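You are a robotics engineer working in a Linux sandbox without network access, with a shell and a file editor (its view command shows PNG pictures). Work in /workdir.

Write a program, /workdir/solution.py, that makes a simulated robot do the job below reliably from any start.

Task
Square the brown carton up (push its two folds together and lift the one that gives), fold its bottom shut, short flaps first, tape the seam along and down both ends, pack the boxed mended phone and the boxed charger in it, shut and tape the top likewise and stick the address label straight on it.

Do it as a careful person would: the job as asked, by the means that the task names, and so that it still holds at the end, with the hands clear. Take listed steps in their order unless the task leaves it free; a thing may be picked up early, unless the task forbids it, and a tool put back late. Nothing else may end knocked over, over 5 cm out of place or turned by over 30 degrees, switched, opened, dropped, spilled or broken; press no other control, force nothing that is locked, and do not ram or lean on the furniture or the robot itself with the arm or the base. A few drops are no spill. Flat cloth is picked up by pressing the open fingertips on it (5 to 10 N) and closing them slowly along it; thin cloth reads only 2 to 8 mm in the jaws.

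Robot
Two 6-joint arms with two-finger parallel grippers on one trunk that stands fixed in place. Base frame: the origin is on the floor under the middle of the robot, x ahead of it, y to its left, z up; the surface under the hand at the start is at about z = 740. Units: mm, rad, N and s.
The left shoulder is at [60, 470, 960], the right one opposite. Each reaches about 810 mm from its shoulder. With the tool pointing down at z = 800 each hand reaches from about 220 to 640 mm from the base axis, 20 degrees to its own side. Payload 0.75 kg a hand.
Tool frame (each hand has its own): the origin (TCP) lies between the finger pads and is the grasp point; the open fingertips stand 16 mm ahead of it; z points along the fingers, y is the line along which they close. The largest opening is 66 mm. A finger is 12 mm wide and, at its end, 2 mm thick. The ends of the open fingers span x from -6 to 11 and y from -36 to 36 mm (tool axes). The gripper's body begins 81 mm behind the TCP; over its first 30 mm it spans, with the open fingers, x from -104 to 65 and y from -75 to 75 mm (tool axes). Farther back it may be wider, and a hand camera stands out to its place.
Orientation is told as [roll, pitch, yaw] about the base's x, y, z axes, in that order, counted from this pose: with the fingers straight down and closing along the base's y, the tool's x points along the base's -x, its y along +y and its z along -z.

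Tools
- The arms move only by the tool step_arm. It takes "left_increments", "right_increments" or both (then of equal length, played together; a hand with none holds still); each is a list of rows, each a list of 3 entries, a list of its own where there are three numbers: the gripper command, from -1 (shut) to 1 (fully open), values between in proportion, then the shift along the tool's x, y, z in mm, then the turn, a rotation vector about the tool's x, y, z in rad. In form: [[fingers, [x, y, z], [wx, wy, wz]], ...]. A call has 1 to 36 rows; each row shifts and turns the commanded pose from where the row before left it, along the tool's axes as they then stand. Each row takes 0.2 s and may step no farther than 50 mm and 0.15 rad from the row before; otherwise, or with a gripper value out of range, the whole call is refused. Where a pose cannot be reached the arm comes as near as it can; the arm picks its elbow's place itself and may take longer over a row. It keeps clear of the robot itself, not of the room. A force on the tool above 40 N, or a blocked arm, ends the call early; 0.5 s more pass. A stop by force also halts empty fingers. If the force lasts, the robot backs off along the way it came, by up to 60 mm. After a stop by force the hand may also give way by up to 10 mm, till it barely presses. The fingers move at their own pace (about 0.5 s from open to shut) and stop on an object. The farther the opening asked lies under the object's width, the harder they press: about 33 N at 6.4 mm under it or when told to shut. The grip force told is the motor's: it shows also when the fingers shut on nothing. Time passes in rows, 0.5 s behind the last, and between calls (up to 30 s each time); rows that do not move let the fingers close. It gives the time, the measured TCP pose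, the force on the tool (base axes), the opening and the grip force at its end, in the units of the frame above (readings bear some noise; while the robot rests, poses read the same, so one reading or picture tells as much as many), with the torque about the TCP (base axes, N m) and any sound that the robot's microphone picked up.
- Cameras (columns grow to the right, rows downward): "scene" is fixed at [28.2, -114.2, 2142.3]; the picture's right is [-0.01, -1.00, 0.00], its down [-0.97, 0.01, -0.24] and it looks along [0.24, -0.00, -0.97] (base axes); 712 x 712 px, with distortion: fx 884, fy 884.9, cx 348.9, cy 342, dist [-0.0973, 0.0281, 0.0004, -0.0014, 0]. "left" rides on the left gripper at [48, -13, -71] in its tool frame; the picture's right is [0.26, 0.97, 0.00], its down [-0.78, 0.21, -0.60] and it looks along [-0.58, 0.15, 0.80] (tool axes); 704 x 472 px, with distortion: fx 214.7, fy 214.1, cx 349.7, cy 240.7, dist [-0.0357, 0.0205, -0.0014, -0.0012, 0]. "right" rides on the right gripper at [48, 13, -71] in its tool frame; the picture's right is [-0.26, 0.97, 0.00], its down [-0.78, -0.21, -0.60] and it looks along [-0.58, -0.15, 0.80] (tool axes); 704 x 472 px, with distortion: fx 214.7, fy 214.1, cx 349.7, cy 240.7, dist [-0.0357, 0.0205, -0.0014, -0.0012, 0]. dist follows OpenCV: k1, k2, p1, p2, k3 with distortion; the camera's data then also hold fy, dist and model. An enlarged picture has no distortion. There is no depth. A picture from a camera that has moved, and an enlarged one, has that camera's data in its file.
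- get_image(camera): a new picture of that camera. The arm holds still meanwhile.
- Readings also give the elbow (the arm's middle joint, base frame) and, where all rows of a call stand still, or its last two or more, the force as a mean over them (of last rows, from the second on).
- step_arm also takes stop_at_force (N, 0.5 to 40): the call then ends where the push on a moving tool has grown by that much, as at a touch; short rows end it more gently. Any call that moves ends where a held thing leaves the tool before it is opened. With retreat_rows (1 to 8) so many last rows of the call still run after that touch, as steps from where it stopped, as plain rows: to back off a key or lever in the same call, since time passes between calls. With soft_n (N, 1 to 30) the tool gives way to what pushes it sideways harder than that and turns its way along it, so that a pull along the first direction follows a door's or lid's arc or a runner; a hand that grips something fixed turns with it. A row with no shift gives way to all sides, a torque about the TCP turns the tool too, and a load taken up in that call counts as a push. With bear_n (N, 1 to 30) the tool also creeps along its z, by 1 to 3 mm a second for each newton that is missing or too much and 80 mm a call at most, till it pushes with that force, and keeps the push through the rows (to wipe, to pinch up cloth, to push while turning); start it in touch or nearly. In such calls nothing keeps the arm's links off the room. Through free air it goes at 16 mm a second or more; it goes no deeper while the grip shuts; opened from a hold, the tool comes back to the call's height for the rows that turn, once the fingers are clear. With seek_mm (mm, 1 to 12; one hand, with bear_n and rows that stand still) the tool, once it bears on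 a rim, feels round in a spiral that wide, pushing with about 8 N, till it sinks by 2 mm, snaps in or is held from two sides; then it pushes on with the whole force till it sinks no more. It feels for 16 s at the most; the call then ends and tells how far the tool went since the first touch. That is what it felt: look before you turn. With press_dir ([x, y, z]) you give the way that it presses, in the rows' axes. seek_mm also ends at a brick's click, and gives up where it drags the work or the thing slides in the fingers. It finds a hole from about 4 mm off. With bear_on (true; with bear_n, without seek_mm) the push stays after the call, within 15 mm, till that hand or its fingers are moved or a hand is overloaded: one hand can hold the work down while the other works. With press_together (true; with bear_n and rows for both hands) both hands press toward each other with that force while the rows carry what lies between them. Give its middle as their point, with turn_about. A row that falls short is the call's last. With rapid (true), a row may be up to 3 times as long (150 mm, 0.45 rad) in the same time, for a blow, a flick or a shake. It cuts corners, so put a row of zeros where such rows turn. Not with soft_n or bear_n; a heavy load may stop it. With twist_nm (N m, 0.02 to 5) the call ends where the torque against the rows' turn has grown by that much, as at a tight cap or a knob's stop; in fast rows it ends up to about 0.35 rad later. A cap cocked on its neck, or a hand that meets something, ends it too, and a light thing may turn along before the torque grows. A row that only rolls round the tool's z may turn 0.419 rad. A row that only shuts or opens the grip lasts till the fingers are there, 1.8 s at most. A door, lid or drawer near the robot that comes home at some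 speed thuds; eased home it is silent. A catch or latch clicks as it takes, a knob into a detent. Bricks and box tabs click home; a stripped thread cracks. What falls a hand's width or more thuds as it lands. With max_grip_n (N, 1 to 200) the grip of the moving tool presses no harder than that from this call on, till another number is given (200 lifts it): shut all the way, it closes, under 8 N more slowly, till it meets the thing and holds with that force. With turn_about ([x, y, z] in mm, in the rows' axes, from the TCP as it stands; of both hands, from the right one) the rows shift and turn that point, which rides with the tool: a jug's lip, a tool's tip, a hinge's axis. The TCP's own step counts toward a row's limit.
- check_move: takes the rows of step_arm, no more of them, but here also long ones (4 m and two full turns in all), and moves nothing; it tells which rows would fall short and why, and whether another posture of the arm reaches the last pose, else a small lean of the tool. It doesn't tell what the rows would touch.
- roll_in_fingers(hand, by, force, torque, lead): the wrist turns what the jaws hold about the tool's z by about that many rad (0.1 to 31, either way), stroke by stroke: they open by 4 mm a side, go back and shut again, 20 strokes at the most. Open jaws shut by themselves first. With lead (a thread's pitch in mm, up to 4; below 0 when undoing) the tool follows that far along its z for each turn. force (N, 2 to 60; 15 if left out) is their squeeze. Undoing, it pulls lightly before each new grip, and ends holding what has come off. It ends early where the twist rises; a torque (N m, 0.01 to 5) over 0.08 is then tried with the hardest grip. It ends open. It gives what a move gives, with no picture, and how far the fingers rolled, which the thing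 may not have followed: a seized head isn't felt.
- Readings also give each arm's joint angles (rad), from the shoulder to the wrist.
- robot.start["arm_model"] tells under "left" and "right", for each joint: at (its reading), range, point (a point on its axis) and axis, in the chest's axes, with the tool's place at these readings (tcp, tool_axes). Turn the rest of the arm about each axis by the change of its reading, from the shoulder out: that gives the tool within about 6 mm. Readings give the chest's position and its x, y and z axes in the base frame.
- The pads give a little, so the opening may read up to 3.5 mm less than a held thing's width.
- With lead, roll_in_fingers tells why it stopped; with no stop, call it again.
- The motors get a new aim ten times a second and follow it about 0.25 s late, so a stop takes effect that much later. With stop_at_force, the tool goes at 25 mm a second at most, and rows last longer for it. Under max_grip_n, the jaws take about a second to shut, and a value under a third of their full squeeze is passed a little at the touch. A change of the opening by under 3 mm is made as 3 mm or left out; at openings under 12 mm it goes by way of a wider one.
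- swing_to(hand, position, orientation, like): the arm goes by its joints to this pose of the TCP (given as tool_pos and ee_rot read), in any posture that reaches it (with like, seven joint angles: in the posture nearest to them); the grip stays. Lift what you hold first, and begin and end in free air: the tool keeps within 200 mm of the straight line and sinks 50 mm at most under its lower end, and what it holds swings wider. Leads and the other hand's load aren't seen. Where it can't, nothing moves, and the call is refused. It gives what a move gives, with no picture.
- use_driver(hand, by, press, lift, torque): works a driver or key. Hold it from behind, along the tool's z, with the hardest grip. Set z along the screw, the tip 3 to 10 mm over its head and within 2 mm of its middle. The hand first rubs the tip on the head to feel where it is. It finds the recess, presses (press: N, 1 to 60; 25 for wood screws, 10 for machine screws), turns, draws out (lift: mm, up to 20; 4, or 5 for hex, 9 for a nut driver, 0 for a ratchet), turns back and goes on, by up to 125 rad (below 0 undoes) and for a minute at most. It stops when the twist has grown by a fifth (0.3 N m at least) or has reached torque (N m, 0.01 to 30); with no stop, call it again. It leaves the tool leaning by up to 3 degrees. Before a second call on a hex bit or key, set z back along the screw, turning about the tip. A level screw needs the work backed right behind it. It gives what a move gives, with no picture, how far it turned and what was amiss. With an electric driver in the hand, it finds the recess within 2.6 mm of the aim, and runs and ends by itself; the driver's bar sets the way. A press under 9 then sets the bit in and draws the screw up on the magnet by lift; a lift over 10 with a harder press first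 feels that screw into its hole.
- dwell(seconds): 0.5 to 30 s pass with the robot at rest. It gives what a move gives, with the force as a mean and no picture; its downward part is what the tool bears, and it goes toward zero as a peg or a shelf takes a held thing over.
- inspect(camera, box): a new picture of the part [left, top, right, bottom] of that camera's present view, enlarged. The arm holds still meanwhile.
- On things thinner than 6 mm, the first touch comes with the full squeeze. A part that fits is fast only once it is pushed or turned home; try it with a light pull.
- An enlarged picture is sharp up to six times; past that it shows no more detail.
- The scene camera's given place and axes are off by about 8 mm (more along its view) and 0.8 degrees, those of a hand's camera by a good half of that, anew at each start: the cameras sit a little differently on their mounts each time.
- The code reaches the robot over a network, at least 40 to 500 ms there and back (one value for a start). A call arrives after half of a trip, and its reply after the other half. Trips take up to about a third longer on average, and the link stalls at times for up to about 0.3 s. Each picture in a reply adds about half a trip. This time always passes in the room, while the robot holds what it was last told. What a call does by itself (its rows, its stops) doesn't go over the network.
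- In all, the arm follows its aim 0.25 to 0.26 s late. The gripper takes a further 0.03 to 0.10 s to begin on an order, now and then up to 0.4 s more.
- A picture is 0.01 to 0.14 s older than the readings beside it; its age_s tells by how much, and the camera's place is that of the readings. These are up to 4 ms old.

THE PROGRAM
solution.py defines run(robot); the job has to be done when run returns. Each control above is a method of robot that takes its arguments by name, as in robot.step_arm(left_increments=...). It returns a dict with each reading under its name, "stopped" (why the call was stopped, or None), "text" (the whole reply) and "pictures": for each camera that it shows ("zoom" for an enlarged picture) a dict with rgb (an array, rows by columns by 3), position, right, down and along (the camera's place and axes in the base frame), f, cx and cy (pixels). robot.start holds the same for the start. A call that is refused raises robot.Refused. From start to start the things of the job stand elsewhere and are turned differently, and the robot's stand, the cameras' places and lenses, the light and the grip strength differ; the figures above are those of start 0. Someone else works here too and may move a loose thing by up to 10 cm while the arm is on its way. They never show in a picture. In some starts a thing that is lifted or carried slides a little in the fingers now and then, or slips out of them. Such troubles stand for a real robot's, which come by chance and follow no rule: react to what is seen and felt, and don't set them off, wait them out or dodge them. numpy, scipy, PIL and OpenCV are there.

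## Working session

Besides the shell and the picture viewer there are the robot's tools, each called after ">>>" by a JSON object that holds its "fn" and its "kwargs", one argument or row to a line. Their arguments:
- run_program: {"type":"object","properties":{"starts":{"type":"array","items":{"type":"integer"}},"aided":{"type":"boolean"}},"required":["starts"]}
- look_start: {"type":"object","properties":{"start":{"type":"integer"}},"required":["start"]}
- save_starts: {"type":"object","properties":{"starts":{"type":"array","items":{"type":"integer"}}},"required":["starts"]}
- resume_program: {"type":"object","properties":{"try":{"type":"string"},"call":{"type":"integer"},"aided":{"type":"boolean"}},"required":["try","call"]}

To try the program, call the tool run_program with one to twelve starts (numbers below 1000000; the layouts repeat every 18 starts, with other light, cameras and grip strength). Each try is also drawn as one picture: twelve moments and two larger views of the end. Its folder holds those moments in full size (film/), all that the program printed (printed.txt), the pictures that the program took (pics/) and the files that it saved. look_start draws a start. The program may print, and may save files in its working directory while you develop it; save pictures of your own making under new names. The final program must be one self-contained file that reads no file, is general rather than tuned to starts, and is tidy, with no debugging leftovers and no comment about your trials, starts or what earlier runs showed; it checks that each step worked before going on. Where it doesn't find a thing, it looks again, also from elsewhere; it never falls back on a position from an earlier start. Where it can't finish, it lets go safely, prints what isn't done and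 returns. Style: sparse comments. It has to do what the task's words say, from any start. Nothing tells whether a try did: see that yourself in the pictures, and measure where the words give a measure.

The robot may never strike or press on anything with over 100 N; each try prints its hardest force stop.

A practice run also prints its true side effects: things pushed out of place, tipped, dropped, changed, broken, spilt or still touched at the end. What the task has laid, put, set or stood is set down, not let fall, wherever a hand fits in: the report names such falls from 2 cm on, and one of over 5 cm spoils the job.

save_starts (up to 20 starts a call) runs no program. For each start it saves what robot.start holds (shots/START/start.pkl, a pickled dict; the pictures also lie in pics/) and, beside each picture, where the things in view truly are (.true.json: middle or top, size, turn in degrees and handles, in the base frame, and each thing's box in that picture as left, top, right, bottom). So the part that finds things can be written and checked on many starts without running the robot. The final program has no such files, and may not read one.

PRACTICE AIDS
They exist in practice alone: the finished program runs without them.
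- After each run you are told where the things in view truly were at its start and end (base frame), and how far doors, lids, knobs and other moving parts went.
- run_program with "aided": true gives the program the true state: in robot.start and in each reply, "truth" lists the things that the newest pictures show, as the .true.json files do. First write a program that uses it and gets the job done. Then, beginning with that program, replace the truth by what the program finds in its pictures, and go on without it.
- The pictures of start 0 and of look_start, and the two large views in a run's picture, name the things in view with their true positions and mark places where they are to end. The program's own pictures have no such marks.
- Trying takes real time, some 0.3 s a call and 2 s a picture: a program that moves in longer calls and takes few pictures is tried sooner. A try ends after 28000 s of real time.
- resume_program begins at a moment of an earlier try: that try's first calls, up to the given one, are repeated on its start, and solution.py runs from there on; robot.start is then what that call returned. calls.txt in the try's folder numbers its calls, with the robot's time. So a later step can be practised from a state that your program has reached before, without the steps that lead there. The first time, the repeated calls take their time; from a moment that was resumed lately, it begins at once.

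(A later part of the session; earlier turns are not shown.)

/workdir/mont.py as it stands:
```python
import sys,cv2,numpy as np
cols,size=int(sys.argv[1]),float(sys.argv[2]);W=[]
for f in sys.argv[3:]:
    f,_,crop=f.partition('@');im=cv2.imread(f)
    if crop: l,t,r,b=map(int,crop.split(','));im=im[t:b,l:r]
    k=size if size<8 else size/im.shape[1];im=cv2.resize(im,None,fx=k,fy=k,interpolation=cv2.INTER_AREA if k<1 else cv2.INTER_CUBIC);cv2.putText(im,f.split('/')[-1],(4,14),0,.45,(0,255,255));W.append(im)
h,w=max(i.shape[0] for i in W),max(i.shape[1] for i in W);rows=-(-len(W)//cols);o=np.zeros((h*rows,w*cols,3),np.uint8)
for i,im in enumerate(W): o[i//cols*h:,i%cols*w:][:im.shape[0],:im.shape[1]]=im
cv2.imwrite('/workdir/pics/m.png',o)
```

>>> {"fn": "run_program", "kwargs": {
  "starts": [106,107,108,109,110,111,112,113,114,115,116,117]
}}

```text
start 106: the program ran to its end; ended at 1491 s after 709 calls; force stops 0; side effects: none; picture: runs/113_start106/film.png
truly, at the start (base frame, mm): brown carton middle [434.0, -3.0, 742.0], turned -96.0 degrees; boxed mended phone middle [260.0, 162.0, 765.0], turned -105.0 degrees; brown carton inside top [390.0, 2.0, 818.0], turned -96.0 degrees; boxed charger middle [272.0, 303.0, 755.0], turned -68.0 degrees; address label middle [426.0, 205.0, 815.0], turned -78.0 degrees; brown carton front bottom flap middle [346.0, 7.0, 742.0], turned to 0.0 degrees (shut 90.0, open 0.0); brown carton left bottom flap middle [354.0, 41.0, 748.0], turned to 0.0 degrees (shut 90.0, open 0.0); brown carton left wall middle [438.0, 32.0, 748.0], turned to 2.0 degrees (shut 90.0, open 0.0); brown carton back bottom flap middle [330.0, -142.0, 751.0], turned to 0.0 degrees (shut 90.0, open 0.0); brown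 carton back wall middle [418.0, -152.0, 751.0], turned to 178.0 degrees (shut 90.0, open 0.0); brown carton left top flap middle [523.0, 23.0, 748.0], turned to 0.0 degrees (shut 90.0, open 0.0); brown carton front top flap middle [523.0, -12.0, 742.0], turned to 0.0 degrees (shut 90.0, open 0.0); label feeder middle [451.0, 211.0, 777.0], turned -78.0 degrees; brown carton back top flap middle [507.0, -161.0, 751.0], turned to 0.0 degrees (shut 90.0, open 0.0); leaflet middle [699.0, -163.0, 873.0], turned -92.0 degrees; grey caddy middle [341.0, 490.0, 764.0], turned -90.0 degrees
truly, at the end (base frame, mm): brown carton middle [401.0, -234.0, 792.0], turned -180.0 degrees; boxed mended phone middle [414.0, -156.0, 770.0], turned 90.0 degrees; boxed charger middle [356.0, -156.0, 762.0], turned -88.0 degrees; address label middle [400.0, -129.0, 845.0], turned -90.0 degrees; orange press pad middle [265.0, -604.0, 767.0], turned -90.0 degrees; press pad rest middle [265.0, -604.0, 752.0], turned -90.0 degrees; cracked black glass middle [274.0, -708.0, 768.0], turned -90.0 degrees; bare display middle [258.0, -708.0, 766.0], turned -90.0 degrees; grey caddy middle [341.0, 490.0, 764.0], turned -90.0 degrees; red tape gun middle [338.0, -420.0, 769.0], turned 11.0 degrees; orange press pad middle [440.0, -604.0, 767.0], turned -90.0 degrees; display rest middle [258.0, -754.0, 752.0], turned -90.0 degrees; cracked gold glass middle [274.0, -800.0, 768.0], turned -90.0 degrees; bare display middle [258.0, -800.0, 766.0], turned -90.0 degrees; blue spray bottle middle [480.0, 650.0, 799.0], turned -90.0 degrees; press pad rest middle [440.0, -604.0, 752.0], turned -90.0 degrees
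truly, parts that move: brown carton front bottom flap turns from 90 (shut) to 0 (open) degrees: 0 at the start, -0.7 to 90.5 on the way, 90 at the end; brown carton left bottom flap turns from 90 (shut) to 0 (open) degrees: 0 at the start, 0 to 156 on the way, 89.7 at the end; brown carton left wall turns from 90 (shut) to 0 (open) degrees: 2 at the start, 2 to 135 on the way, 87.8 at the end; brown carton back bottom flap turns from 90 (shut) to 0 (open) degrees: 0 at the start, 0 to 90.4 on the way, 90 at the end; brown carton back wall turns from 90 (shut) to 0 (open) degrees: 178 at the start, 45 to 178 on the way, 92.2 at the end; brown carton left top flap turns from 90 (shut) to 0 (open) degrees: 0 at the start, 0 to 153.9 on the way, 93.3 at the end; brown carton front top flap turns from 90 (shut) to 0 (open) degrees: 0 at the start, -44.9 to 90.4 on the way, 90.2 at the end; brown carton back top flap turns from 90 (shut) to 0 (open) degrees: 0 at the start, -38.2 to 90.4 on the way, 90.4 at the end
The carton is packed, taped and labelled.

start 107: the program ran to its end; ended at 1319 s after 652 calls; force stops 0; side effects: none; picture: runs/113_start107/film.png
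truly, at the start (base frame, mm): brown carton middle [435.0, -138.0, 742.0], turned -92.0 degrees; boxed mended phone middle [252.0, 91.0, 765.0], turned -98.0 degrees; brown carton inside top [390.0, -136.0, 818.0], turned -92.0 degrees; boxed charger middle [347.0, 77.0, 755.0], turned 167.0 degrees; address label middle [523.0, 110.0, 815.0], turned -62.0 degrees; brown carton left bottom flap middle [351.0, -100.0, 748.0], turned to 0.0 degrees (shut 90.0, open 0.0); brown carton front bottom flap middle [346.0, -135.0, 742.0], turned to 0.0 degrees (shut 90.0, open 0.0); brown carton left wall middle [436.0, -103.0, 748.0], turned to 2.0 degrees (shut 90.0, open 0.0); brown carton back bottom flap middle [341.0, -285.0, 751.0], turned to 0.0 degrees (shut 90.0, open 0.0); brown carton back wall middle [430.0, -288.0, 751.0], turned to 178.0 degrees (shut 90.0, open 0.0); brown carton left top flap middle [521.0, -106.0, 748.0], turned to 0.0 degrees (shut 90.0, open 0.0); brown carton front top flap middle [523.0, -141.0, 742.0], turned to 0.0 degrees (shut 90.0, open 0.0); brown carton back top flap middle [518.0, -291.0, 751.0], turned to 0.0 degrees (shut 90.0, open 0.0); label feeder middle [546.0, 122.0, 777.0], turned -62.0 degrees; leaflet middle [716.0, -282.0, 873.0], turned -97.0 degrees; red tape gun middle [394.0, -521.0, 769.0], turned 10.0 degrees
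truly, at the end (base frame, mm): brown carton middle [400.0, -233.0, 792.0], turned 179.0 degrees; boxed mended phone middle [413.0, -159.0, 770.0], turned -90.0 degrees; brown carton inside top [401.0, -156.0, 748.0], turned 179.0 degrees; boxed charger middle [357.0, -154.0, 762.0], turned 90.0 degrees; address label middle [394.0, -129.0, 846.0], turned -90.0 degrees; orange press pad middle [315.0, -704.0, 767.0], turned -90.0 degrees; red dust blower middle [450.0, 555.0, 800.0], turned -90.0 degrees; press pad rest middle [315.0, -704.0, 752.0], turned -90.0 degrees; red tape gun middle [388.0, -521.0, 769.0], turned 10.0 degrees; bare display middle [308.0, -808.0, 766.0], turned -90.0 degrees
truly, parts that move: brown carton left bottom flap turns from 90 (shut) to 0 (open) degrees: 0 at the start, 0 to 154.7 on the way, 89.7 at the end; brown carton front bottom flap turns from 90 (shut) to 0 (open) degrees: 0 at the start, -1.7 to 90.4 on the way, 90 at the end; brown carton left wall turns from 90 (shut) to 0 (open) degrees: 2 at the start, 2 to 135 on the way, 87.5 at the end; brown carton back bottom flap turns from 90 (shut) to 0 (open) degrees: 0 at the start, 0 to 90.4 on the way, 90 at the end; brown carton back wall turns from 90 (shut) to 0 (open) degrees: 178 at the start, 45 to 178 on the way, 92.5 at the end; brown carton left top flap turns from 90 (shut) to 0 (open) degrees: 0 at the start, 0 to 153.9 on the way, 93.2 at the end; brown carton front top flap turns from 90 (shut) to 0 (open) degrees: 0 at the start, -47.6 to 90.4 on the way, 90.2 at the end; brown carton back top flap turns from 90 (shut) to 0 (open) degrees: 0 at the start, -38.4 to 90.4 on the way, 90.4 at the end
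Trying again: the phone may have been moved
The carton is packed, taped and labelled.

start 108: the program ran to its end; ended at 1454 s after 657 calls; force stops 0; side effects: none; picture: runs/113_start108/film.png
truly, at the start (base frame, mm): boxed mended phone middle [271.0, 123.0, 765.0], turned -80.0 degrees; brown carton inside top [352.0, -96.0, 818.0], turned -108.0 degrees; boxed charger middle [446.0, 204.0, 755.0], turned -162.0 degrees; address label middle [582.0, 137.0, 815.0], turned -88.0 degrees; brown carton left bottom flap middle [325.0, -50.0, 748.0], turned to 0.0 degrees (shut 90.0, open 0.0); brown carton front bottom flap middle [310.0, -82.0, 742.0], turned to 0.0 degrees (shut 90.0, open 0.0); brown carton left wall middle [406.0, -77.0, 748.0], turned to 2.0 degrees (shut 90.0, open 0.0); brown carton back bottom flap middle [264.0, -225.0, 751.0], turned to 0.0 degrees (shut 90.0, open 0.0); brown carton back wall middle [348.0, -253.0, 751.0], turned to 178.0 degrees (shut 90.0, open 0.0); brown carton left top flap middle [486.0, -103.0, 748.0], turned to 0.0 degrees (shut 90.0, open 0.0); brown carton front top flap middle [479.0, -138.0, 742.0], turned to 0.0 degrees (shut 90.0, open 0.0); brown carton back top flap middle [433.0, -280.0, 751.0], turned to 0.0 degrees (shut 90.0, open 0.0); label feeder middle [608.0, 138.0, 777.0], turned -88.0 degrees; red tape gun middle [394.0, -471.0, 769.0], turned 10.0 degrees; grey caddy middle [391.0, 440.0, 764.0], turned -90.0 degrees
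truly, at the end (base frame, mm): brown carton middle [373.0, -213.0, 792.0], turned -178.0 degrees; boxed mended phone middle [384.0, -136.0, 771.0], turned -88.0 degrees; brown carton inside top [369.0, -136.0, 748.0], turned -178.0 degrees; boxed charger middle [326.0, -140.0, 762.0], turned 93.0 degrees; address label middle [358.0, -107.0, 845.0], turned -88.0 degrees; orange press pad middle [315.0, -654.0, 767.0], turned -90.0 degrees; press pad rest middle [315.0, -654.0, 752.0], turned -90.0 degrees; red dust blower middle [450.0, 605.0, 800.0], turned -90.0 degrees; bare display middle [308.0, -758.0, 766.0], turned -90.0 degrees; cracked black glass middle [324.0, -758.0, 768.0], turned -90.0 degrees; red tape gun middle [391.0, -471.0, 769.0], turned 11.0 degrees
truly, parts that move: brown carton left bottom flap turns from 90 (shut) to 0 (open) degrees: 0 at the start, 0 to 154.3 on the way, 89.7 at the end; brown carton front bottom flap turns from 90 (shut) to 0 (open) degrees: 0 at the start, -1.8 to 90.4 on the way, 90 at the end; brown carton left wall turns from 90 (shut) to 0 (open) degrees: 2 at the start, 2 to 133.5 on the way, 87.5 at the end; brown carton back bottom flap turns from 90 (shut) to 0 (open) degrees: 0 at the start, 0 to 90.4 on the way, 90 at the end; brown carton back wall turns from 90 (shut) to 0 (open) degrees: 178 at the start, 46.5 to 178 on the way, 92.5 at the end; brown carton left top flap turns from 90 (shut) to 0 (open) degrees: 0 at the start, 0 to 153.3 on the way, 92.7 at the end; brown carton front top flap turns from 90 (shut) to 0 (open) degrees: 0 at the start, -43.1 to 90.4 on the way, 90.2 at the end; brown carton back top flap turns from 90 (shut) to 0 (open) degrees: 0 at the start, -38.5 to 90.4 on the way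, 90.4 at the end
The carton is packed, taped and labelled.

start 109: the program ran to its end; ended at 1287 s after 621 calls; force stops 0; side effects: none; picture: runs/113_start109/film.png
truly, at the start (base frame, mm): brown carton middle [366.0, -156.0, 742.0], turned -73.0 degrees; boxed mended phone middle [498.0, 192.0, 765.0], turned -75.0 degrees; brown carton inside top [324.0, -169.0, 818.0], turned -73.0 degrees; boxed charger middle [375.0, 31.0, 755.0], turned -5.0 degrees; address label middle [611.0, 122.0, 815.0], turned -112.0 degrees; brown carton left bottom flap middle [275.0, -147.0, 748.0], turned to 0.0 degrees (shut 90.0, open 0.0); brown carton left wall middle [356.0, -122.0, 748.0], turned to 2.0 degrees (shut 90.0, open 0.0); brown carton front bottom flap middle [281.0, -182.0, 742.0], turned to 0.0 degrees (shut 90.0, open 0.0); brown carton left top flap middle [437.0, -97.0, 748.0], turned to 0.0 degrees (shut 90.0, open 0.0); brown carton front top flap middle [451.0, -130.0, 742.0], turned to 0.0 degrees (shut 90.0, open 0.0); brown carton back wall middle [410.0, -299.0, 751.0], turned to 178.0 degrees (shut 90.0, open 0.0); brown carton back bottom flap middle [325.0, -325.0, 751.0], turned to 0.0 degrees (shut 90.0, open 0.0); brown carton back top flap middle [495.0, -273.0, 751.0], turned to 0.0 degrees (shut 90.0, open 0.0); label feeder middle [635.0, 112.0, 777.0], turned -112.0 degrees; grey caddy middle [441.0, 390.0, 764.0], turned -90.0 degrees
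truly, at the end (base frame, mm): brown carton middle [384.0, -211.0, 792.0], turned -178.0 degrees; boxed mended phone middle [395.0, -134.0, 770.0], turned -89.0 degrees; brown carton inside top [382.0, -134.0, 748.0], turned -178.0 degrees; boxed charger middle [337.0, -138.0, 762.0], turned -87.0 degrees; address label middle [376.0, -110.0, 846.0], turned -88.0 degrees; orange press pad middle [365.0, -704.0, 767.0], turned -90.0 degrees; press pad rest middle [365.0, -704.0, 752.0], turned -90.0 degrees; red tape gun middle [442.0, -522.0, 769.0], turned 11.0 degrees; red dust blower middle [500.0, 555.0, 800.0], turned -90.0 degrees
truly, parts that move: brown carton left bottom flap turns from 90 (shut) to 0 (open) degrees: 0 at the start, 0 to 154.6 on the way, 89.7 at the end; brown carton left wall turns from 90 (shut) to 0 (open) degrees: 2 at the start, 2 to 134.7 on the way, 87.5 at the end; brown carton front bottom flap turns from 90 (shut) to 0 (open) degrees: 0 at the start, -0.7 to 90.4 on the way, 90 at the end; brown carton left top flap turns from 90 (shut) to 0 (open) degrees: 0 at the start, 0 to 153.7 on the way, 93.3 at the end; brown carton front top flap turns from 90 (shut) to 0 (open) degrees: 0 at the start, -42.4 to 90.4 on the way, 90.2 at the end; brown carton back wall turns from 90 (shut) to 0 (open) degrees: 178 at the start, 45.3 to 178 on the way, 92.5 at the end; brown carton back bottom flap turns from 90 (shut) to 0 (open) degrees: 0 at the start, 0 to 90.4 on the way, 90 at the end; brown carton back top flap turns from 90 (shut) to 0 (open) degrees: 0 at the start, -40 to 90.4 on the way, 90.4 at the end
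The carton is packed, taped and labelled.

start 110: the program ran to its end; ended at 1491 s after 710 calls; force stops 0; side effects: none; picture: runs/113_start110/film.png
truly, at the start (base frame, mm): brown carton middle [418.0, 47.0, 742.0], turned -93.0 degrees; boxed mended phone middle [243.0, 255.0, 765.0], turned -87.0 degrees; brown carton inside top [373.0, 50.0, 818.0], turned -93.0 degrees; boxed charger middle [432.0, 240.0, 755.0], turned -80.0 degrees; address label middle [533.0, 263.0, 815.0], turned -84.0 degrees; brown carton back bottom flap middle [320.0, -97.0, 751.0], turned to 0.0 degrees (shut 90.0, open 0.0); brown carton back wall middle [409.0, -102.0, 751.0], turned to 178.0 degrees (shut 90.0, open 0.0); brown carton front bottom flap middle [329.0, 53.0, 742.0], turned to 0.0 degrees (shut 90.0, open 0.0); brown carton left bottom flap middle [335.0, 87.0, 748.0], turned to 0.0 degrees (shut 90.0, open 0.0); brown carton left wall middle [420.0, 82.0, 748.0], turned to 2.0 degrees (shut 90.0, open 0.0); brown carton back top flap middle [498.0, -108.0, 751.0], turned to 0.0 degrees (shut 90.0, open 0.0); brown carton front top flap middle [507.0, 42.0, 742.0], turned to 0.0 degrees (shut 90.0, open 0.0); brown carton left top flap middle [505.0, 77.0, 748.0], turned to 0.0 degrees (shut 90.0, open 0.0); label feeder middle [559.0, 266.0, 777.0], turned -84.0 degrees; grey caddy middle [391.0, 540.0, 764.0], turned -90.0 degrees; red tape gun middle [394.0, -371.0, 769.0], turned 10.0 degrees
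truly, at the end (base frame, mm): brown carton middle [402.0, -236.0, 792.0], turned 179.0 degrees; boxed mended phone middle [417.0, -160.0, 771.0], turned -90.0 degrees; boxed charger middle [358.0, -157.0, 762.0], turned -91.0 degrees; address label middle [395.0, -130.0, 845.0], turned -90.0 degrees; orange press pad middle [315.0, -554.0, 767.0], turned -90.0 degrees; bare display middle [308.0, -658.0, 766.0], turned -90.0 degrees; cracked black glass middle [324.0, -658.0, 768.0], turned -90.0 degrees; press pad rest middle [315.0, -554.0, 752.0], turned -90.0 degrees; display rest middle [308.0, -704.0, 752.0], turned -90.0 degrees; bare display middle [308.0, -750.0, 766.0], turned -90.0 degrees; cracked gold glass middle [324.0, -750.0, 768.0], turned -90.0 degrees; grey caddy middle [391.0, 540.0, 764.0], turned -90.0 degrees; red dust blower middle [450.0, 705.0, 800.0], turned -90.0 degrees
truly, parts that move: brown carton back bottom flap turns from 90 (shut) to 0 (open) degrees: 0 at the start, 0 to 90.4 on the way, 90 at the end; brown carton back wall turns from 90 (shut) to 0 (open) degrees: 178 at the start, 45.8 to 178 on the way, 92.5 at the end; brown carton front bottom flap turns from 90 (shut) to 0 (open) degrees: 0 at the start, -1.8 to 90.4 on the way, 90 at the end; brown carton left bottom flap turns from 90 (shut) to 0 (open) degrees: 0 at the start, 0 to 155.3 on the way, 89.7 at the end; brown carton left wall turns from 90 (shut) to 0 (open) degrees: 2 at the start, 2 to 134.2 on the way, 87.5 at the end; brown carton back top flap turns from 90 (shut) to 0 (open) degrees: 0 at the start, -43.2 to 90.3 on the way, 90.3 at the end; brown carton front top flap turns from 90 (shut) to 0 (open) degrees: 0 at the start, -39.9 to 90.4 on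 the way, 90.2 at the end; brown carton left top flap turns from 90 (shut) to 0 (open) degrees: 0 at the start, 0 to 153.4 on the way, 92.7 at the end
Trying again: a long flap did not stay open
The carton is packed, taped and labelled.

start 111: the program ran to its end; ended at 1255 s after 638 calls; force stops 0; side effects: none; picture: runs/113_start111/film.png
truly, at the start (base frame, mm): brown carton middle [480.0, -30.0, 742.0], turned -90.0 degrees; boxed mended phone middle [381.0, 276.0, 765.0], turned -71.0 degrees; brown carton inside top [435.0, -30.0, 818.0], turned -90.0 degrees; boxed charger middle [496.0, 266.0, 755.0], turned 115.0 degrees; address label middle [615.0, 205.0, 815.0], turned -90.0 degrees; brown carton left bottom flap middle [395.0, 5.0, 748.0], turned to 0.0 degrees (shut 90.0, open 0.0); brown carton front bottom flap middle [391.0, -30.0, 742.0], turned to 0.0 degrees (shut 90.0, open 0.0); brown carton left wall middle [480.0, 5.0, 748.0], turned to 2.0 degrees (shut 90.0, open 0.0); brown carton back bottom flap middle [391.0, -180.0, 751.0], turned to 0.0 degrees (shut 90.0, open 0.0); brown carton back wall middle [480.0, -180.0, 751.0], turned to 178.0 degrees (shut 90.0, open 0.0); brown carton left top flap middle [565.0, 5.0, 748.0], turned to 0.0 degrees (shut 90.0, open 0.0); brown carton front top flap middle [569.0, -30.0, 742.0], turned to 0.0 degrees (shut 90.0, open 0.0); label feeder middle [641.0, 205.0, 777.0], turned -90.0 degrees; brown carton back top flap middle [569.0, -180.0, 751.0], turned to 0.0 degrees (shut 90.0, open 0.0); grey caddy middle [491.0, 490.0, 764.0], turned -90.0 degrees
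truly, at the end (base frame, mm): brown carton middle [397.0, -242.0, 792.0], turned 180.0 degrees; boxed mended phone middle [409.0, -165.0, 770.0], turned -90.0 degrees; boxed charger middle [353.0, -167.0, 762.0], turned 90.0 degrees; address label middle [392.0, -134.0, 845.0], turned -88.0 degrees; orange press pad middle [415.0, -604.0, 767.0], turned -90.0 degrees; press pad rest middle [415.0, -604.0, 752.0], turned -90.0 degrees; bare display middle [408.0, -708.0, 766.0], turned -90.0 degrees; cracked black glass middle [424.0, -708.0, 768.0], turned -90.0 degrees
truly, parts that move: brown carton left bottom flap turns from 90 (shut) to 0 (open) degrees: 0 at the start, 0 to 155.4 on the way, 89.7 at the end; brown carton front bottom flap turns from 90 (shut) to 0 (open) degrees: 0 at the start, -0.2 to 90.4 on the way, 90 at the end; brown carton left wall turns from 90 (shut) to 0 (open) degrees: 2 at the start, 2 to 133 on the way, 87.4 at the end; brown carton back bottom flap turns from 90 (shut) to 0 (open) degrees: 0 at the start, 0 to 90.4 on the way, 90 at the end; brown carton back wall turns from 90 (shut) to 0 (open) degrees: 178 at the start, 47 to 178 on the way, 92.6 at the end; brown carton left top flap turns from 90 (shut) to 0 (open) degrees: 0 at the start, 0 to 153.8 on the way, 93.3 at the end; brown carton front top flap turns from 90 (shut) to 0 (open) degrees: 0 at the start, -42.7 to 90.4 on the way, 90.2 at the end; brown carton back top flap turns from 90 (shut) to 0 (open) degrees: 0 at the start, -37.4 to 90.4 on the way, 90.4 at the end
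The carton is packed, taped and labelled.

start 112: the program ran to its end; ended at 1312 s after 661 calls; force stops 0; side effects: none; picture: runs/113_start112/film.png
truly, at the start (base frame, mm): brown carton middle [503.0, -60.0, 742.0], turned -83.0 degrees; boxed mended phone middle [348.0, 245.0, 765.0], turned 93.0 degrees; brown carton inside top [459.0, -65.0, 818.0], turned -83.0 degrees; boxed charger middle [381.0, 102.0, 755.0], turned 89.0 degrees; address label middle [486.0, 167.0, 815.0], turned -81.0 degrees; label feeder middle [512.0, 171.0, 777.0], turned -81.0 degrees; brown carton front bottom flap middle [415.0, -71.0, 742.0], turned to 0.0 degrees (shut 90.0, open 0.0); brown carton left bottom flap middle [415.0, -35.0, 748.0], turned to 0.0 degrees (shut 90.0, open 0.0); brown carton back bottom flap middle [433.0, -219.0, 751.0], turned to 0.0 degrees (shut 90.0, open 0.0); brown carton left wall middle [499.0, -25.0, 748.0], turned to 2.0 degrees (shut 90.0, open 0.0); brown carton back wall middle [521.0, -209.0, 751.0], turned to 178.0 degrees (shut 90.0, open 0.0); brown carton left top flap middle [583.0, -15.0, 748.0], turned to 0.0 degrees (shut 90.0, open 0.0); grey caddy middle [441.0, 440.0, 764.0], turned -90.0 degrees; brown carton front top flap middle [591.0, -49.0, 742.0], turned to 0.0 degrees (shut 90.0, open 0.0); brown carton back top flap middle [609.0, -198.0, 751.0], turned to 0.0 degrees (shut 90.0, open 0.0); red tape gun middle [444.0, -471.0, 769.0], turned 10.0 degrees
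truly, at the end (base frame, mm): brown carton middle [401.0, -239.0, 792.0], turned -180.0 degrees; boxed mended phone middle [415.0, -161.0, 771.0], turned 90.0 degrees; brown carton inside top [401.0, -162.0, 748.0], turned -180.0 degrees; boxed charger middle [356.0, -164.0, 762.0], turned -90.0 degrees; address label middle [396.0, -133.0, 845.0], turned -90.0 degrees; orange press pad middle [365.0, -654.0, 767.0], turned -90.0 degrees; press pad rest middle [365.0, -654.0, 752.0], turned -90.0 degrees; bare display middle [358.0, -758.0, 766.0], turned -90.0 degrees; cracked black glass middle [374.0, -758.0, 768.0], turned -90.0 degrees
truly, parts that move: brown carton front bottom flap turns from 90 (shut) to 0 (open) degrees: 0 at the start, -0.5 to 90.4 on the way, 90 at the end; brown carton left bottom flap turns from 90 (shut) to 0 (open) degrees: 0 at the start, 0 to 155.2 on the way, 89.7 at the end; brown carton back bottom flap turns from 90 (shut) to 0 (open) degrees: 0 at the start, 0 to 90.4 on the way, 90 at the end; brown carton left wall turns from 90 (shut) to 0 (open) degrees: 2 at the start, 2 to 134.3 on the way, 87.7 at the end; brown carton back wall turns from 90 (shut) to 0 (open) degrees: 178 at the start, 45.7 to 178 on the way, 92.3 at the end; brown carton left top flap turns from 90 (shut) to 0 (open) degrees: 0 at the start, 0 to 153.3 on the way, 92.7 at the end; brown carton front top flap turns from 90 (shut) to 0 (open) degrees: 0 at the start, -46.9 to 90.4 on the way, 90.2 at the end; brown carton back top flap turns from 90 (shut) to 0 (open) degrees: 0 at the start, -39.4 to 90.3 on the way, 90.3 at the end
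The carton is packed, taped and labelled.

start 113: the program ran to its end; ended at 1282 s after 656 calls; force stops 0; side effects: none; picture: runs/113_start113/film.png
truly, at the start (base frame, mm): brown carton middle [355.0, -84.0, 742.0], turned -102.0 degrees; boxed mended phone middle [306.0, 251.0, 765.0], turned 176.0 degrees; brown carton inside top [311.0, -75.0, 818.0], turned -102.0 degrees; boxed charger middle [292.0, 110.0, 755.0], turned -80.0 degrees; address label middle [512.0, 115.0, 815.0], turned -79.0 degrees; brown carton front top flap middle [442.0, -103.0, 742.0], turned to 0.0 degrees (shut 90.0, open 0.0); brown carton back top flap middle [411.0, -249.0, 751.0], turned to 0.0 degrees (shut 90.0, open 0.0); brown carton back wall middle [324.0, -231.0, 751.0], turned to 178.0 degrees (shut 90.0, open 0.0); brown carton left top flap middle [445.0, -68.0, 748.0], turned to 0.0 degrees (shut 90.0, open 0.0); brown carton left wall middle [362.0, -50.0, 748.0], turned to 2.0 degrees (shut 90.0, open 0.0); brown carton front bottom flap middle [268.0, -66.0, 742.0], turned to 0.0 degrees (shut 90.0, open 0.0); brown carton back bottom flap middle [237.0, -212.0, 751.0], turned to 0.0 degrees (shut 90.0, open 0.0); brown carton left bottom flap middle [279.0, -32.0, 748.0], turned to 0.0 degrees (shut 90.0, open 0.0); label feeder middle [537.0, 120.0, 777.0], turned -79.0 degrees; grey caddy middle [391.0, 440.0, 764.0], turned -90.0 degrees; leaflet middle [695.0, -291.0, 873.0], turned -91.0 degrees
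truly, at the end (base frame, mm): brown carton middle [397.0, -233.0, 792.0], turned 179.0 degrees; boxed mended phone middle [411.0, -160.0, 770.0], turned 89.0 degrees; brown carton inside top [399.0, -157.0, 748.0], turned 179.0 degrees; boxed charger middle [356.0, -156.0, 762.0], turned -91.0 degrees; address label middle [393.0, -128.0, 846.0], turned -91.0 degrees; orange press pad middle [315.0, -654.0, 767.0], turned -90.0 degrees; press pad rest middle [315.0, -654.0, 752.0], turned -90.0 degrees; bare display middle [308.0, -758.0, 766.0], turned -90.0 degrees; cracked black glass middle [324.0, -758.0, 768.0], turned -90.0 degrees; red tape gun middle [389.0, -473.0, 769.0], turned 10.0 degrees
truly, parts that move: brown carton front top flap turns from 90 (shut) to 0 (open) degrees: 0 at the start, -42.1 to 90.4 on the way, 90.2 at the end; brown carton back top flap turns from 90 (shut) to 0 (open) degrees: 0 at the start, -40.5 to 90.4 on the way, 90.4 at the end; brown carton back wall turns from 90 (shut) to 0 (open) degrees: 178 at the start, 45 to 178 on the way, 92.6 at the end; brown carton left top flap turns from 90 (shut) to 0 (open) degrees: 0 at the start, 0 to 153.5 on the way, 92.9 at the end; brown carton left wall turns from 90 (shut) to 0 (open) degrees: 2 at the start, 2 to 135 on the way, 87.4 at the end; brown carton front bottom flap turns from 90 (shut) to 0 (open) degrees: 0 at the start, -1.1 to 90.4 on the way, 90 at the end; brown carton back bottom flap turns from 90 (shut) to 0 (open) degrees: 0 at the start, 0 to 90.4 on the way, 90 at the end; brown carton left bottom flap turns from 90 (shut) to 0 (open) degrees: 0 at the start, 0 to 154.8 on the way, 89.7 at the end
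Trying again: stopped in row 6 (left hand): the held thing left the tool; the commanded pose is now the measured one
The carton is packed, taped and labelled.

start 114: the program ran to its end; ended at 1210 s after 630 calls; force stops 0; side effects: none; picture: runs/113_start114/film.png
truly, at the start (base frame, mm): brown carton middle [404.0, -190.0, 742.0], turned -90.0 degrees; boxed mended phone middle [298.0, 17.0, 765.0], turned 150.0 degrees; brown carton inside top [359.0, -190.0, 818.0], turned -90.0 degrees; boxed charger middle [384.0, 160.0, 755.0], turned 1.0 degrees; address label middle [515.0, 55.0, 815.0], turned -90.0 degrees; brown carton back wall middle [405.0, -340.0, 751.0], turned to 178.0 degrees (shut 90.0, open 0.0); brown carton back top flap middle [494.0, -339.0, 751.0], turned to 0.0 degrees (shut 90.0, open 0.0); brown carton back bottom flap middle [316.0, -340.0, 751.0], turned to 0.0 degrees (shut 90.0, open 0.0); brown carton left wall middle [404.0, -155.0, 748.0], turned to 2.0 degrees (shut 90.0, open 0.0); brown carton front top flap middle [493.0, -189.0, 742.0], turned to 0.0 degrees (shut 90.0, open 0.0); brown carton left top flap middle [489.0, -154.0, 748.0], turned to 0.0 degrees (shut 90.0, open 0.0); brown carton front bottom flap middle [315.0, -190.0, 742.0], turned to 0.0 degrees (shut 90.0, open 0.0); brown carton left bottom flap middle [319.0, -155.0, 748.0], turned to 0.0 degrees (shut 90.0, open 0.0); label feeder middle [541.0, 55.0, 777.0], turned -90.0 degrees; red tape gun middle [394.0, -571.0, 769.0], turned 10.0 degrees; leaflet middle [769.0, -285.0, 873.0], turned -90.0 degrees
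truly, at the end (base frame, mm): brown carton middle [404.0, -232.0, 792.0], turned -179.0 degrees; boxed mended phone middle [416.0, -157.0, 770.0], turned 91.0 degrees; brown carton inside top [404.0, -155.0, 748.0], turned -179.0 degrees; boxed charger middle [361.0, -156.0, 762.0], turned -89.0 degrees; address label middle [395.0, -129.0, 845.0], turned -90.0 degrees; red tape gun middle [392.0, -570.0, 769.0], turned 10.0 degrees; red dust blower middle [450.0, 505.0, 800.0], turned -90.0 degrees; orange press pad middle [315.0, -754.0, 767.0], turned -90.0 degrees; press pad rest middle [315.0, -754.0, 752.0], turned -90.0 degrees
truly, parts that move: brown carton back wall turns from 90 (shut) to 0 (open) degrees: 178 at the start, 45 to 178 on the way, 92.6 at the end; brown carton back top flap turns from 90 (shut) to 0 (open) degrees: 0 at the start, -39.5 to 90.4 on the way, 90.4 at the end; brown carton back bottom flap turns from 90 (shut) to 0 (open) degrees: 0 at the start, 0 to 90.4 on the way, 90 at the end; brown carton left wall turns from 90 (shut) to 0 (open) degrees: 2 at the start, 2 to 135 on the way, 87.4 at the end; brown carton front top flap turns from 90 (shut) to 0 (open) degrees: 0 at the start, -47.1 to 90.4 on the way, 90.3 at the end; brown carton left top flap turns from 90 (shut) to 0 (open) degrees: 0 at the start, 0 to 153.5 on the way, 93.1 at the end; brown carton front bottom flap turns from 90 (shut) to 0 (open) degrees: 0 at the start, 0 to 90.4 on the way, 90 at the end; brown carton left bottom flap turns from 90 (shut) to 0 (open) degrees: 0 at the start, 0 to 154.8 on the way, 89.7 at the end
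The carton is packed, taped and labelled.

start 115: the program ran to its end; ended at 1247 s after 646 calls; force stops 0; side effects: none; picture: runs/113_start115/film.png
truly, at the start (base frame, mm): brown carton middle [362.0, -165.0, 742.0], turned -84.0 degrees; boxed mended phone middle [337.0, 72.0, 765.0], turned 77.0 degrees; brown carton inside top [318.0, -170.0, 818.0], turned -84.0 degrees; boxed charger middle [447.0, 110.0, 755.0], turned 86.0 degrees; address label middle [548.0, 79.0, 815.0], turned -94.0 degrees; brown carton left wall middle [358.0, -130.0, 748.0], turned to 2.0 degrees (shut 90.0, open 0.0); brown carton back wall middle [377.0, -314.0, 751.0], turned to 178.0 degrees (shut 90.0, open 0.0); brown carton left bottom flap middle [274.0, -139.0, 748.0], turned to 0.0 degrees (shut 90.0, open 0.0); brown carton front bottom flap middle [274.0, -174.0, 742.0], turned to 0.0 degrees (shut 90.0, open 0.0); brown carton left top flap middle [443.0, -122.0, 748.0], turned to 0.0 degrees (shut 90.0, open 0.0); brown carton front top flap middle [450.0, -156.0, 742.0], turned to 0.0 degrees (shut 90.0, open 0.0); brown carton back bottom flap middle [289.0, -323.0, 751.0], turned to 0.0 degrees (shut 90.0, open 0.0); brown carton back top flap middle [465.0, -305.0, 751.0], turned to 0.0 degrees (shut 90.0, open 0.0); label feeder middle [574.0, 77.0, 777.0], turned -94.0 degrees; red tape gun middle [444.0, -521.0, 769.0], turned 10.0 degrees; leaflet middle [771.0, -209.0, 873.0], turned -85.0 degrees
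truly, at the end (base frame, mm): brown carton middle [386.0, -221.0, 792.0], turned -178.0 degrees; boxed mended phone middle [398.0, -145.0, 770.0], turned -88.0 degrees; brown carton inside top [384.0, -145.0, 748.0], turned -178.0 degrees; boxed charger middle [339.0, -147.0, 762.0], turned -88.0 degrees; address label middle [377.0, -116.0, 845.0], turned -88.0 degrees; orange press pad middle [365.0, -704.0, 767.0], turned -90.0 degrees; press pad rest middle [365.0, -704.0, 752.0], turned -90.0 degrees; red tape gun middle [441.0, -523.0, 769.0], turned 11.0 degrees
truly, parts that move: brown carton left wall turns from 90 (shut) to 0 (open) degrees: 2 at the start, 2 to 134.8 on the way, 87.7 at the end; brown carton back wall turns from 90 (shut) to 0 (open) degrees: 178 at the start, 45.2 to 178 on the way, 92.3 at the end; brown carton left bottom flap turns from 90 (shut) to 0 (open) degrees: 0 at the start, 0 to 155.3 on the way, 89.7 at the end; brown carton front bottom flap turns from 90 (shut) to 0 (open) degrees: 0 at the start, -1 to 90.4 on the way, 90 at the end; brown carton left top flap turns from 90 (shut) to 0 (open) degrees: 0 at the start, 0 to 153.3 on the way, 92.8 at the end; brown carton front top flap turns from 90 (shut) to 0 (open) degrees: 0 at the start, -46 to 90.4 on the way, 90.2 at the end; brown carton back bottom flap turns from 90 (shut) to 0 (open) degrees: 0 at the start, 0 to 90.4 on the way, 90 at the end; brown carton back top flap turns from 90 (shut) to 0 (open) degrees: 0 at the start, -39 to 90.3 on the way, 90.3 at the end
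The carton is packed, taped and labelled.

start 116: the program ran to its end; ended at 1379 s after 661 calls; force stops 0; side effects: none; picture: runs/113_start116/film.png
truly, at the start (base frame, mm): brown carton middle [353.0, -244.0, 742.0], turned -78.0 degrees; boxed mended phone middle [374.0, 82.0, 765.0], turned -164.0 degrees; brown carton inside top [310.0, -253.0, 818.0], turned -78.0 degrees; boxed charger middle [289.0, -34.0, 755.0], turned -26.0 degrees; address label middle [536.0, 42.0, 815.0], turned -95.0 degrees; brown carton left wall middle [346.0, -209.0, 748.0], turned to 2.0 degrees (shut 90.0, open 0.0); brown carton left bottom flap middle [263.0, -227.0, 748.0], turned to 0.0 degrees (shut 90.0, open 0.0); brown carton back wall middle [384.0, -390.0, 751.0], turned to 178.0 degrees (shut 90.0, open 0.0); brown carton back top flap middle [471.0, -372.0, 751.0], turned to 0.0 degrees (shut 90.0, open 0.0); brown carton left top flap middle [429.0, -192.0, 748.0], turned to 0.0 degrees (shut 90.0, open 0.0); brown carton front top flap middle [440.0, -225.0, 742.0], turned to 0.0 degrees (shut 90.0, open 0.0); brown carton back bottom flap middle [297.0, -409.0, 751.0], turned to 0.0 degrees (shut 90.0, open 0.0); label feeder middle [562.0, 40.0, 777.0], turned -95.0 degrees; brown carton front bottom flap middle [266.0, -262.0, 742.0], turned to 0.0 degrees (shut 90.0, open 0.0); red tape gun middle [394.0, -571.0, 769.0], turned 10.0 degrees; leaflet middle [747.0, -313.0, 873.0], turned -98.0 degrees
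truly, at the end (base frame, mm): brown carton middle [410.0, -241.0, 792.0], turned 179.0 degrees; boxed mended phone middle [425.0, -167.0, 770.0], turned 90.0 degrees; brown carton inside top [410.0, -165.0, 748.0], turned 179.0 degrees; boxed charger middle [369.0, -164.0, 762.0], turned -90.0 degrees; address label middle [403.0, -137.0, 845.0], turned -90.0 degrees; red tape gun middle [389.0, -568.0, 769.0], turned 11.0 degrees; red dust blower middle [450.0, 505.0, 800.0], turned -90.0 degrees; orange press pad middle [315.0, -754.0, 767.0], turned -90.0 degrees; press pad rest middle [315.0, -754.0, 752.0], turned -90.0 degrees
truly, parts that move: brown carton left wall turns from 90 (shut) to 0 (open) degrees: 2 at the start, 2 to 134.5 on the way, 87.5 at the end; brown carton left bottom flap turns from 90 (shut) to 0 (open) degrees: 0 at the start, 0 to 154.6 on the way, 89.7 at the end; brown carton back wall turns from 90 (shut) to 0 (open) degrees: 178 at the start, 45.5 to 178 on the way, 92.5 at the end; brown carton back top flap turns from 90 (shut) to 0 (open) degrees: 0 at the start, -38.2 to 90.4 on the way, 90.4 at the end; brown carton left top flap turns from 90 (shut) to 0 (open) degrees: 0 at the start, 0 to 153.1 on the way, 92.3 at the end; brown carton front top flap turns from 90 (shut) to 0 (open) degrees: 0 at the start, -48.6 to 90.4 on the way, 90.2 at the end; brown carton back bottom flap turns from 90 (shut) to 0 (open) degrees: 0 at the start, 0 to 90.4 on the way, 90 at the end; brown carton front bottom flap turns from 90 (shut) to 0 (open) degrees: 0 at the start, -0.8 to 90.4 on the way, 90 at the end
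The carton is packed, taped and labelled.

start 117: the program ran to its end; ended at 1221 s after 632 calls; force stops 0; side effects: none; picture: runs/113_start117/film.png
truly, at the start (base frame, mm): brown carton middle [378.0, -125.0, 742.0], turned -92.0 degrees; boxed mended phone middle [313.0, 136.0, 765.0], turned 102.0 degrees; brown carton inside top [333.0, -123.0, 818.0], turned -92.0 degrees; boxed charger middle [458.0, 108.0, 755.0], turned -138.0 degrees; address label middle [608.0, 111.0, 815.0], turned -68.0 degrees; brown carton back wall middle [372.0, -275.0, 751.0], turned to 178.0 degrees (shut 90.0, open 0.0); brown carton left wall middle [379.0, -90.0, 748.0], turned to 2.0 degrees (shut 90.0, open 0.0); brown carton front top flap middle [466.0, -129.0, 742.0], turned to 0.0 degrees (shut 90.0, open 0.0); brown carton front bottom flap middle [289.0, -122.0, 742.0], turned to 0.0 degrees (shut 90.0, open 0.0); brown carton back top flap middle [461.0, -278.0, 751.0], turned to 0.0 degrees (shut 90.0, open 0.0); brown carton back bottom flap middle [283.0, -272.0, 751.0], turned to 0.0 degrees (shut 90.0, open 0.0); brown carton left top flap middle [464.0, -93.0, 748.0], turned to 0.0 degrees (shut 90.0, open 0.0); brown carton left bottom flap middle [294.0, -87.0, 748.0], turned to 0.0 degrees (shut 90.0, open 0.0); label feeder middle [632.0, 121.0, 777.0], turned -68.0 degrees; red tape gun middle [444.0, -471.0, 769.0], turned 10.0 degrees; grey caddy middle [441.0, 440.0, 764.0], turned -90.0 degrees
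truly, at the end (base frame, mm): brown carton middle [399.0, -247.0, 792.0], turned -179.0 degrees; boxed mended phone middle [414.0, -172.0, 771.0], turned 90.0 degrees; boxed charger middle [356.0, -171.0, 762.0], turned 92.0 degrees; address label middle [392.0, -144.0, 846.0], turned -90.0 degrees; orange press pad middle [365.0, -654.0, 767.0], turned -90.0 degrees; press pad rest middle [365.0, -654.0, 752.0], turned -90.0 degrees; bare display middle [358.0, -758.0, 766.0], turned -90.0 degrees; cracked black glass middle [374.0, -758.0, 768.0], turned -90.0 degrees; red dust blower middle [500.0, 605.0, 800.0], turned -90.0 degrees
truly, parts that move: brown carton back wall turns from 90 (shut) to 0 (open) degrees: 178 at the start, 45.7 to 178 on the way, 92.5 at the end; brown carton left wall turns from 90 (shut) to 0 (open) degrees: 2 at the start, 2 to 134.3 on the way, 87.5 at the end; brown carton front top flap turns from 90 (shut) to 0 (open) degrees: 0 at the start, -44.2 to 90.4 on the way, 90.2 at the end; brown carton front bottom flap turns from 90 (shut) to 0 (open) degrees: 0 at the start, -1.5 to 90.4 on the way, 90 at the end; brown carton back top flap turns from 90 (shut) to 0 (open) degrees: 0 at the start, -37.1 to 90.4 on the way, 90.4 at the end; brown carton back bottom flap turns from 90 (shut) to 0 (open) degrees: 0 at the start, 0 to 90.4 on the way, 90 at the end; brown carton left top flap turns from 90 (shut) to 0 (open) degrees: 0 at the start, 0 to 153.4 on the way, 92.8 at the end; brown carton left bottom flap turns from 90 (shut) to 0 (open) degrees: 0 at the start, 0 to 154.9 on the way, 89.7 at the end
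The carton is packed, taped and labelled.
```

```bash
cd /workdir; f=""; for n in $(seq 106 117); do z=$(ls runs/113_start$n/pics/*_zoom.png | sort -V | tail -6 | head -1); f="$f $z"; done; echo $f; python3 mont.py 4 0.5 $f; tail -3 runs/113_start106/calls.txt
```

```text
runs/113_start106/pics/730_zoom.png runs/113_start107/pics/674_zoom.png runs/113_start108/pics/674_zoom.png runs/113_start109/pics/635_zoom.png runs/113_start110/pics/734_zoom.png runs/113_start111/pics/648_zoom.png runs/113_start112/pics/670_zoom.png runs/113_start113/pics/676_zoom.png runs/113_start114/pics/642_zoom.png runs/113_start115/pics/659_zoom.png runs/113_start116/pics/683_zoom.png runs/113_start117/pics/652_zoom.png
707 1489.0 s inspect
708 1489.7 s inspect
709 1490.3 s inspect
```

View /workdir/pics/m.png

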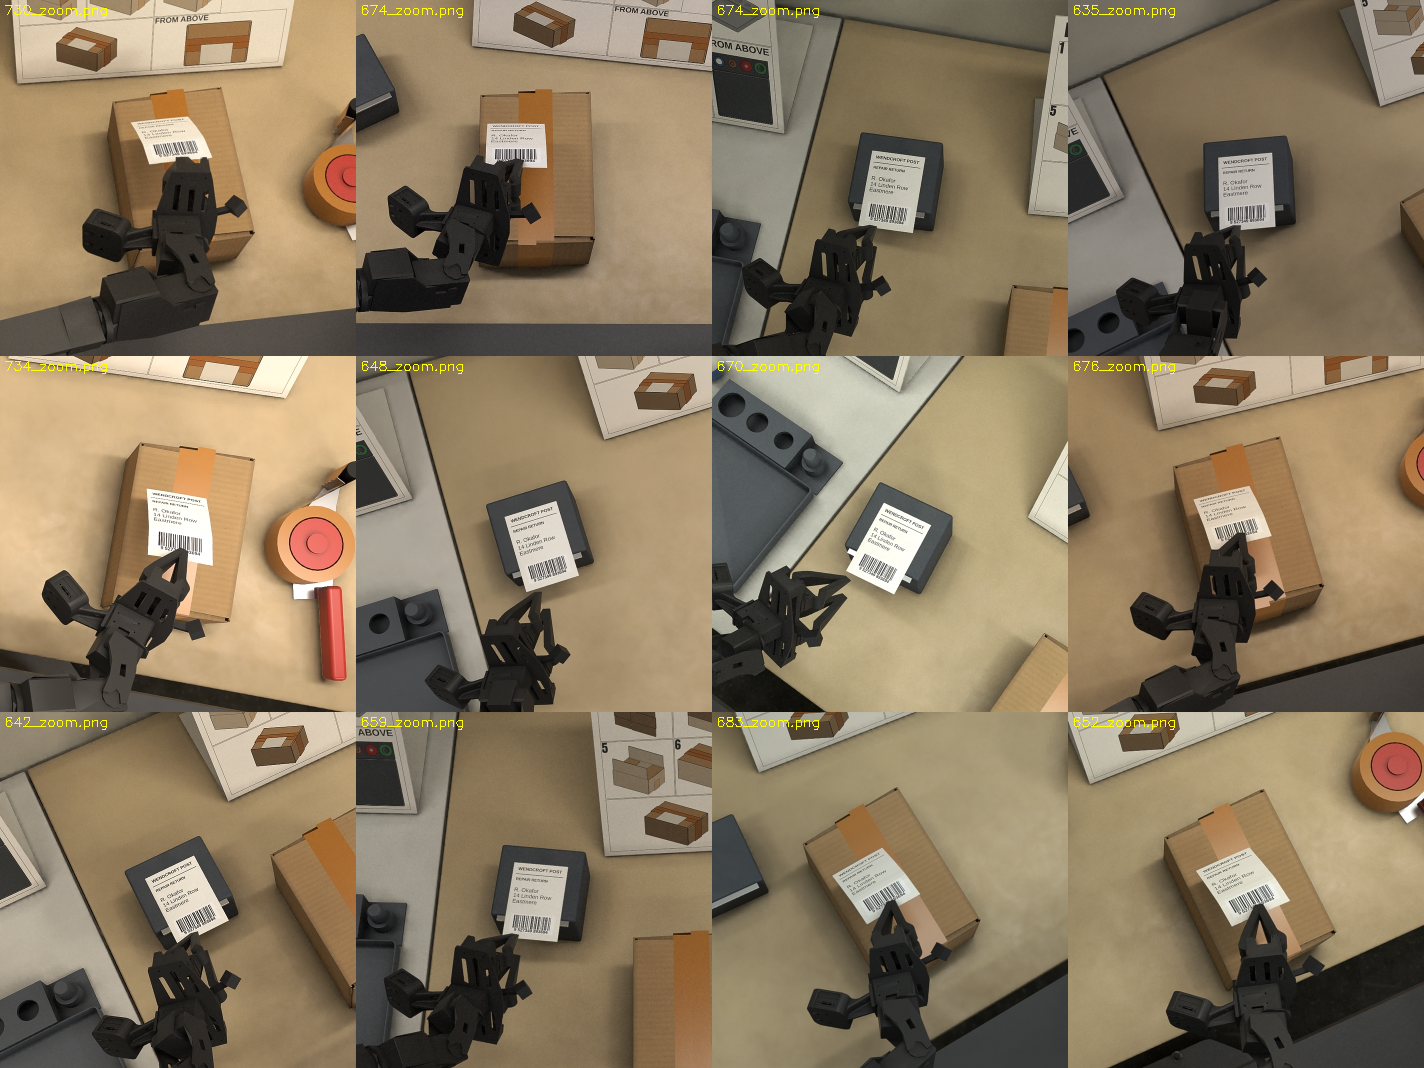

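```bash
cd /workdir; cat > dev/ends.py <<'E'
import glob,sys,os,cv2,numpy as np
run,first,last=sys.argv[1],int(sys.argv[2]),int(sys.argv[3]);ims=[]
for n in range(first,last+1):
    fs=sorted(glob.glob(f'/workdir/runs/{run}_start{n}/pics/*.png'),key=lambda f:int(os.path.basename(f).split('_')[0]))
    num=[int(os.path.basename(f).split('_')[0]) for f in fs]
    r=[i for i,f in enumerate(fs) if f.endswith('right.png') and num[i]>120]
    k=next(a for a,b in zip(r,r[1:]) if num[b]-num[a]>90)
    for f,t in ((next(f for f in fs[k:] if 'zoom' in f),'bottom'),([f for f in fs if 'zoom' in f][-2],'top')):
        im=cv2.resize(cv2.imread(f)[70:650,116:596],(240,290),interpolation=cv2.INTER_AREA);cv2.putText(im,f'{n} {t}',(3,14),0,.5,(0,255,255),1);ims.append(im)
ims+=[0*ims[0]]*(-len(ims)%6)
cv2.imwrite('/workdir/pics/m.png',np.vstack([np.hstack(ims[i:i+6]) for i in range(0,len(ims),6)]))
E
python3 dev/ends.py 113 106 117
```

```text
(no output)
```

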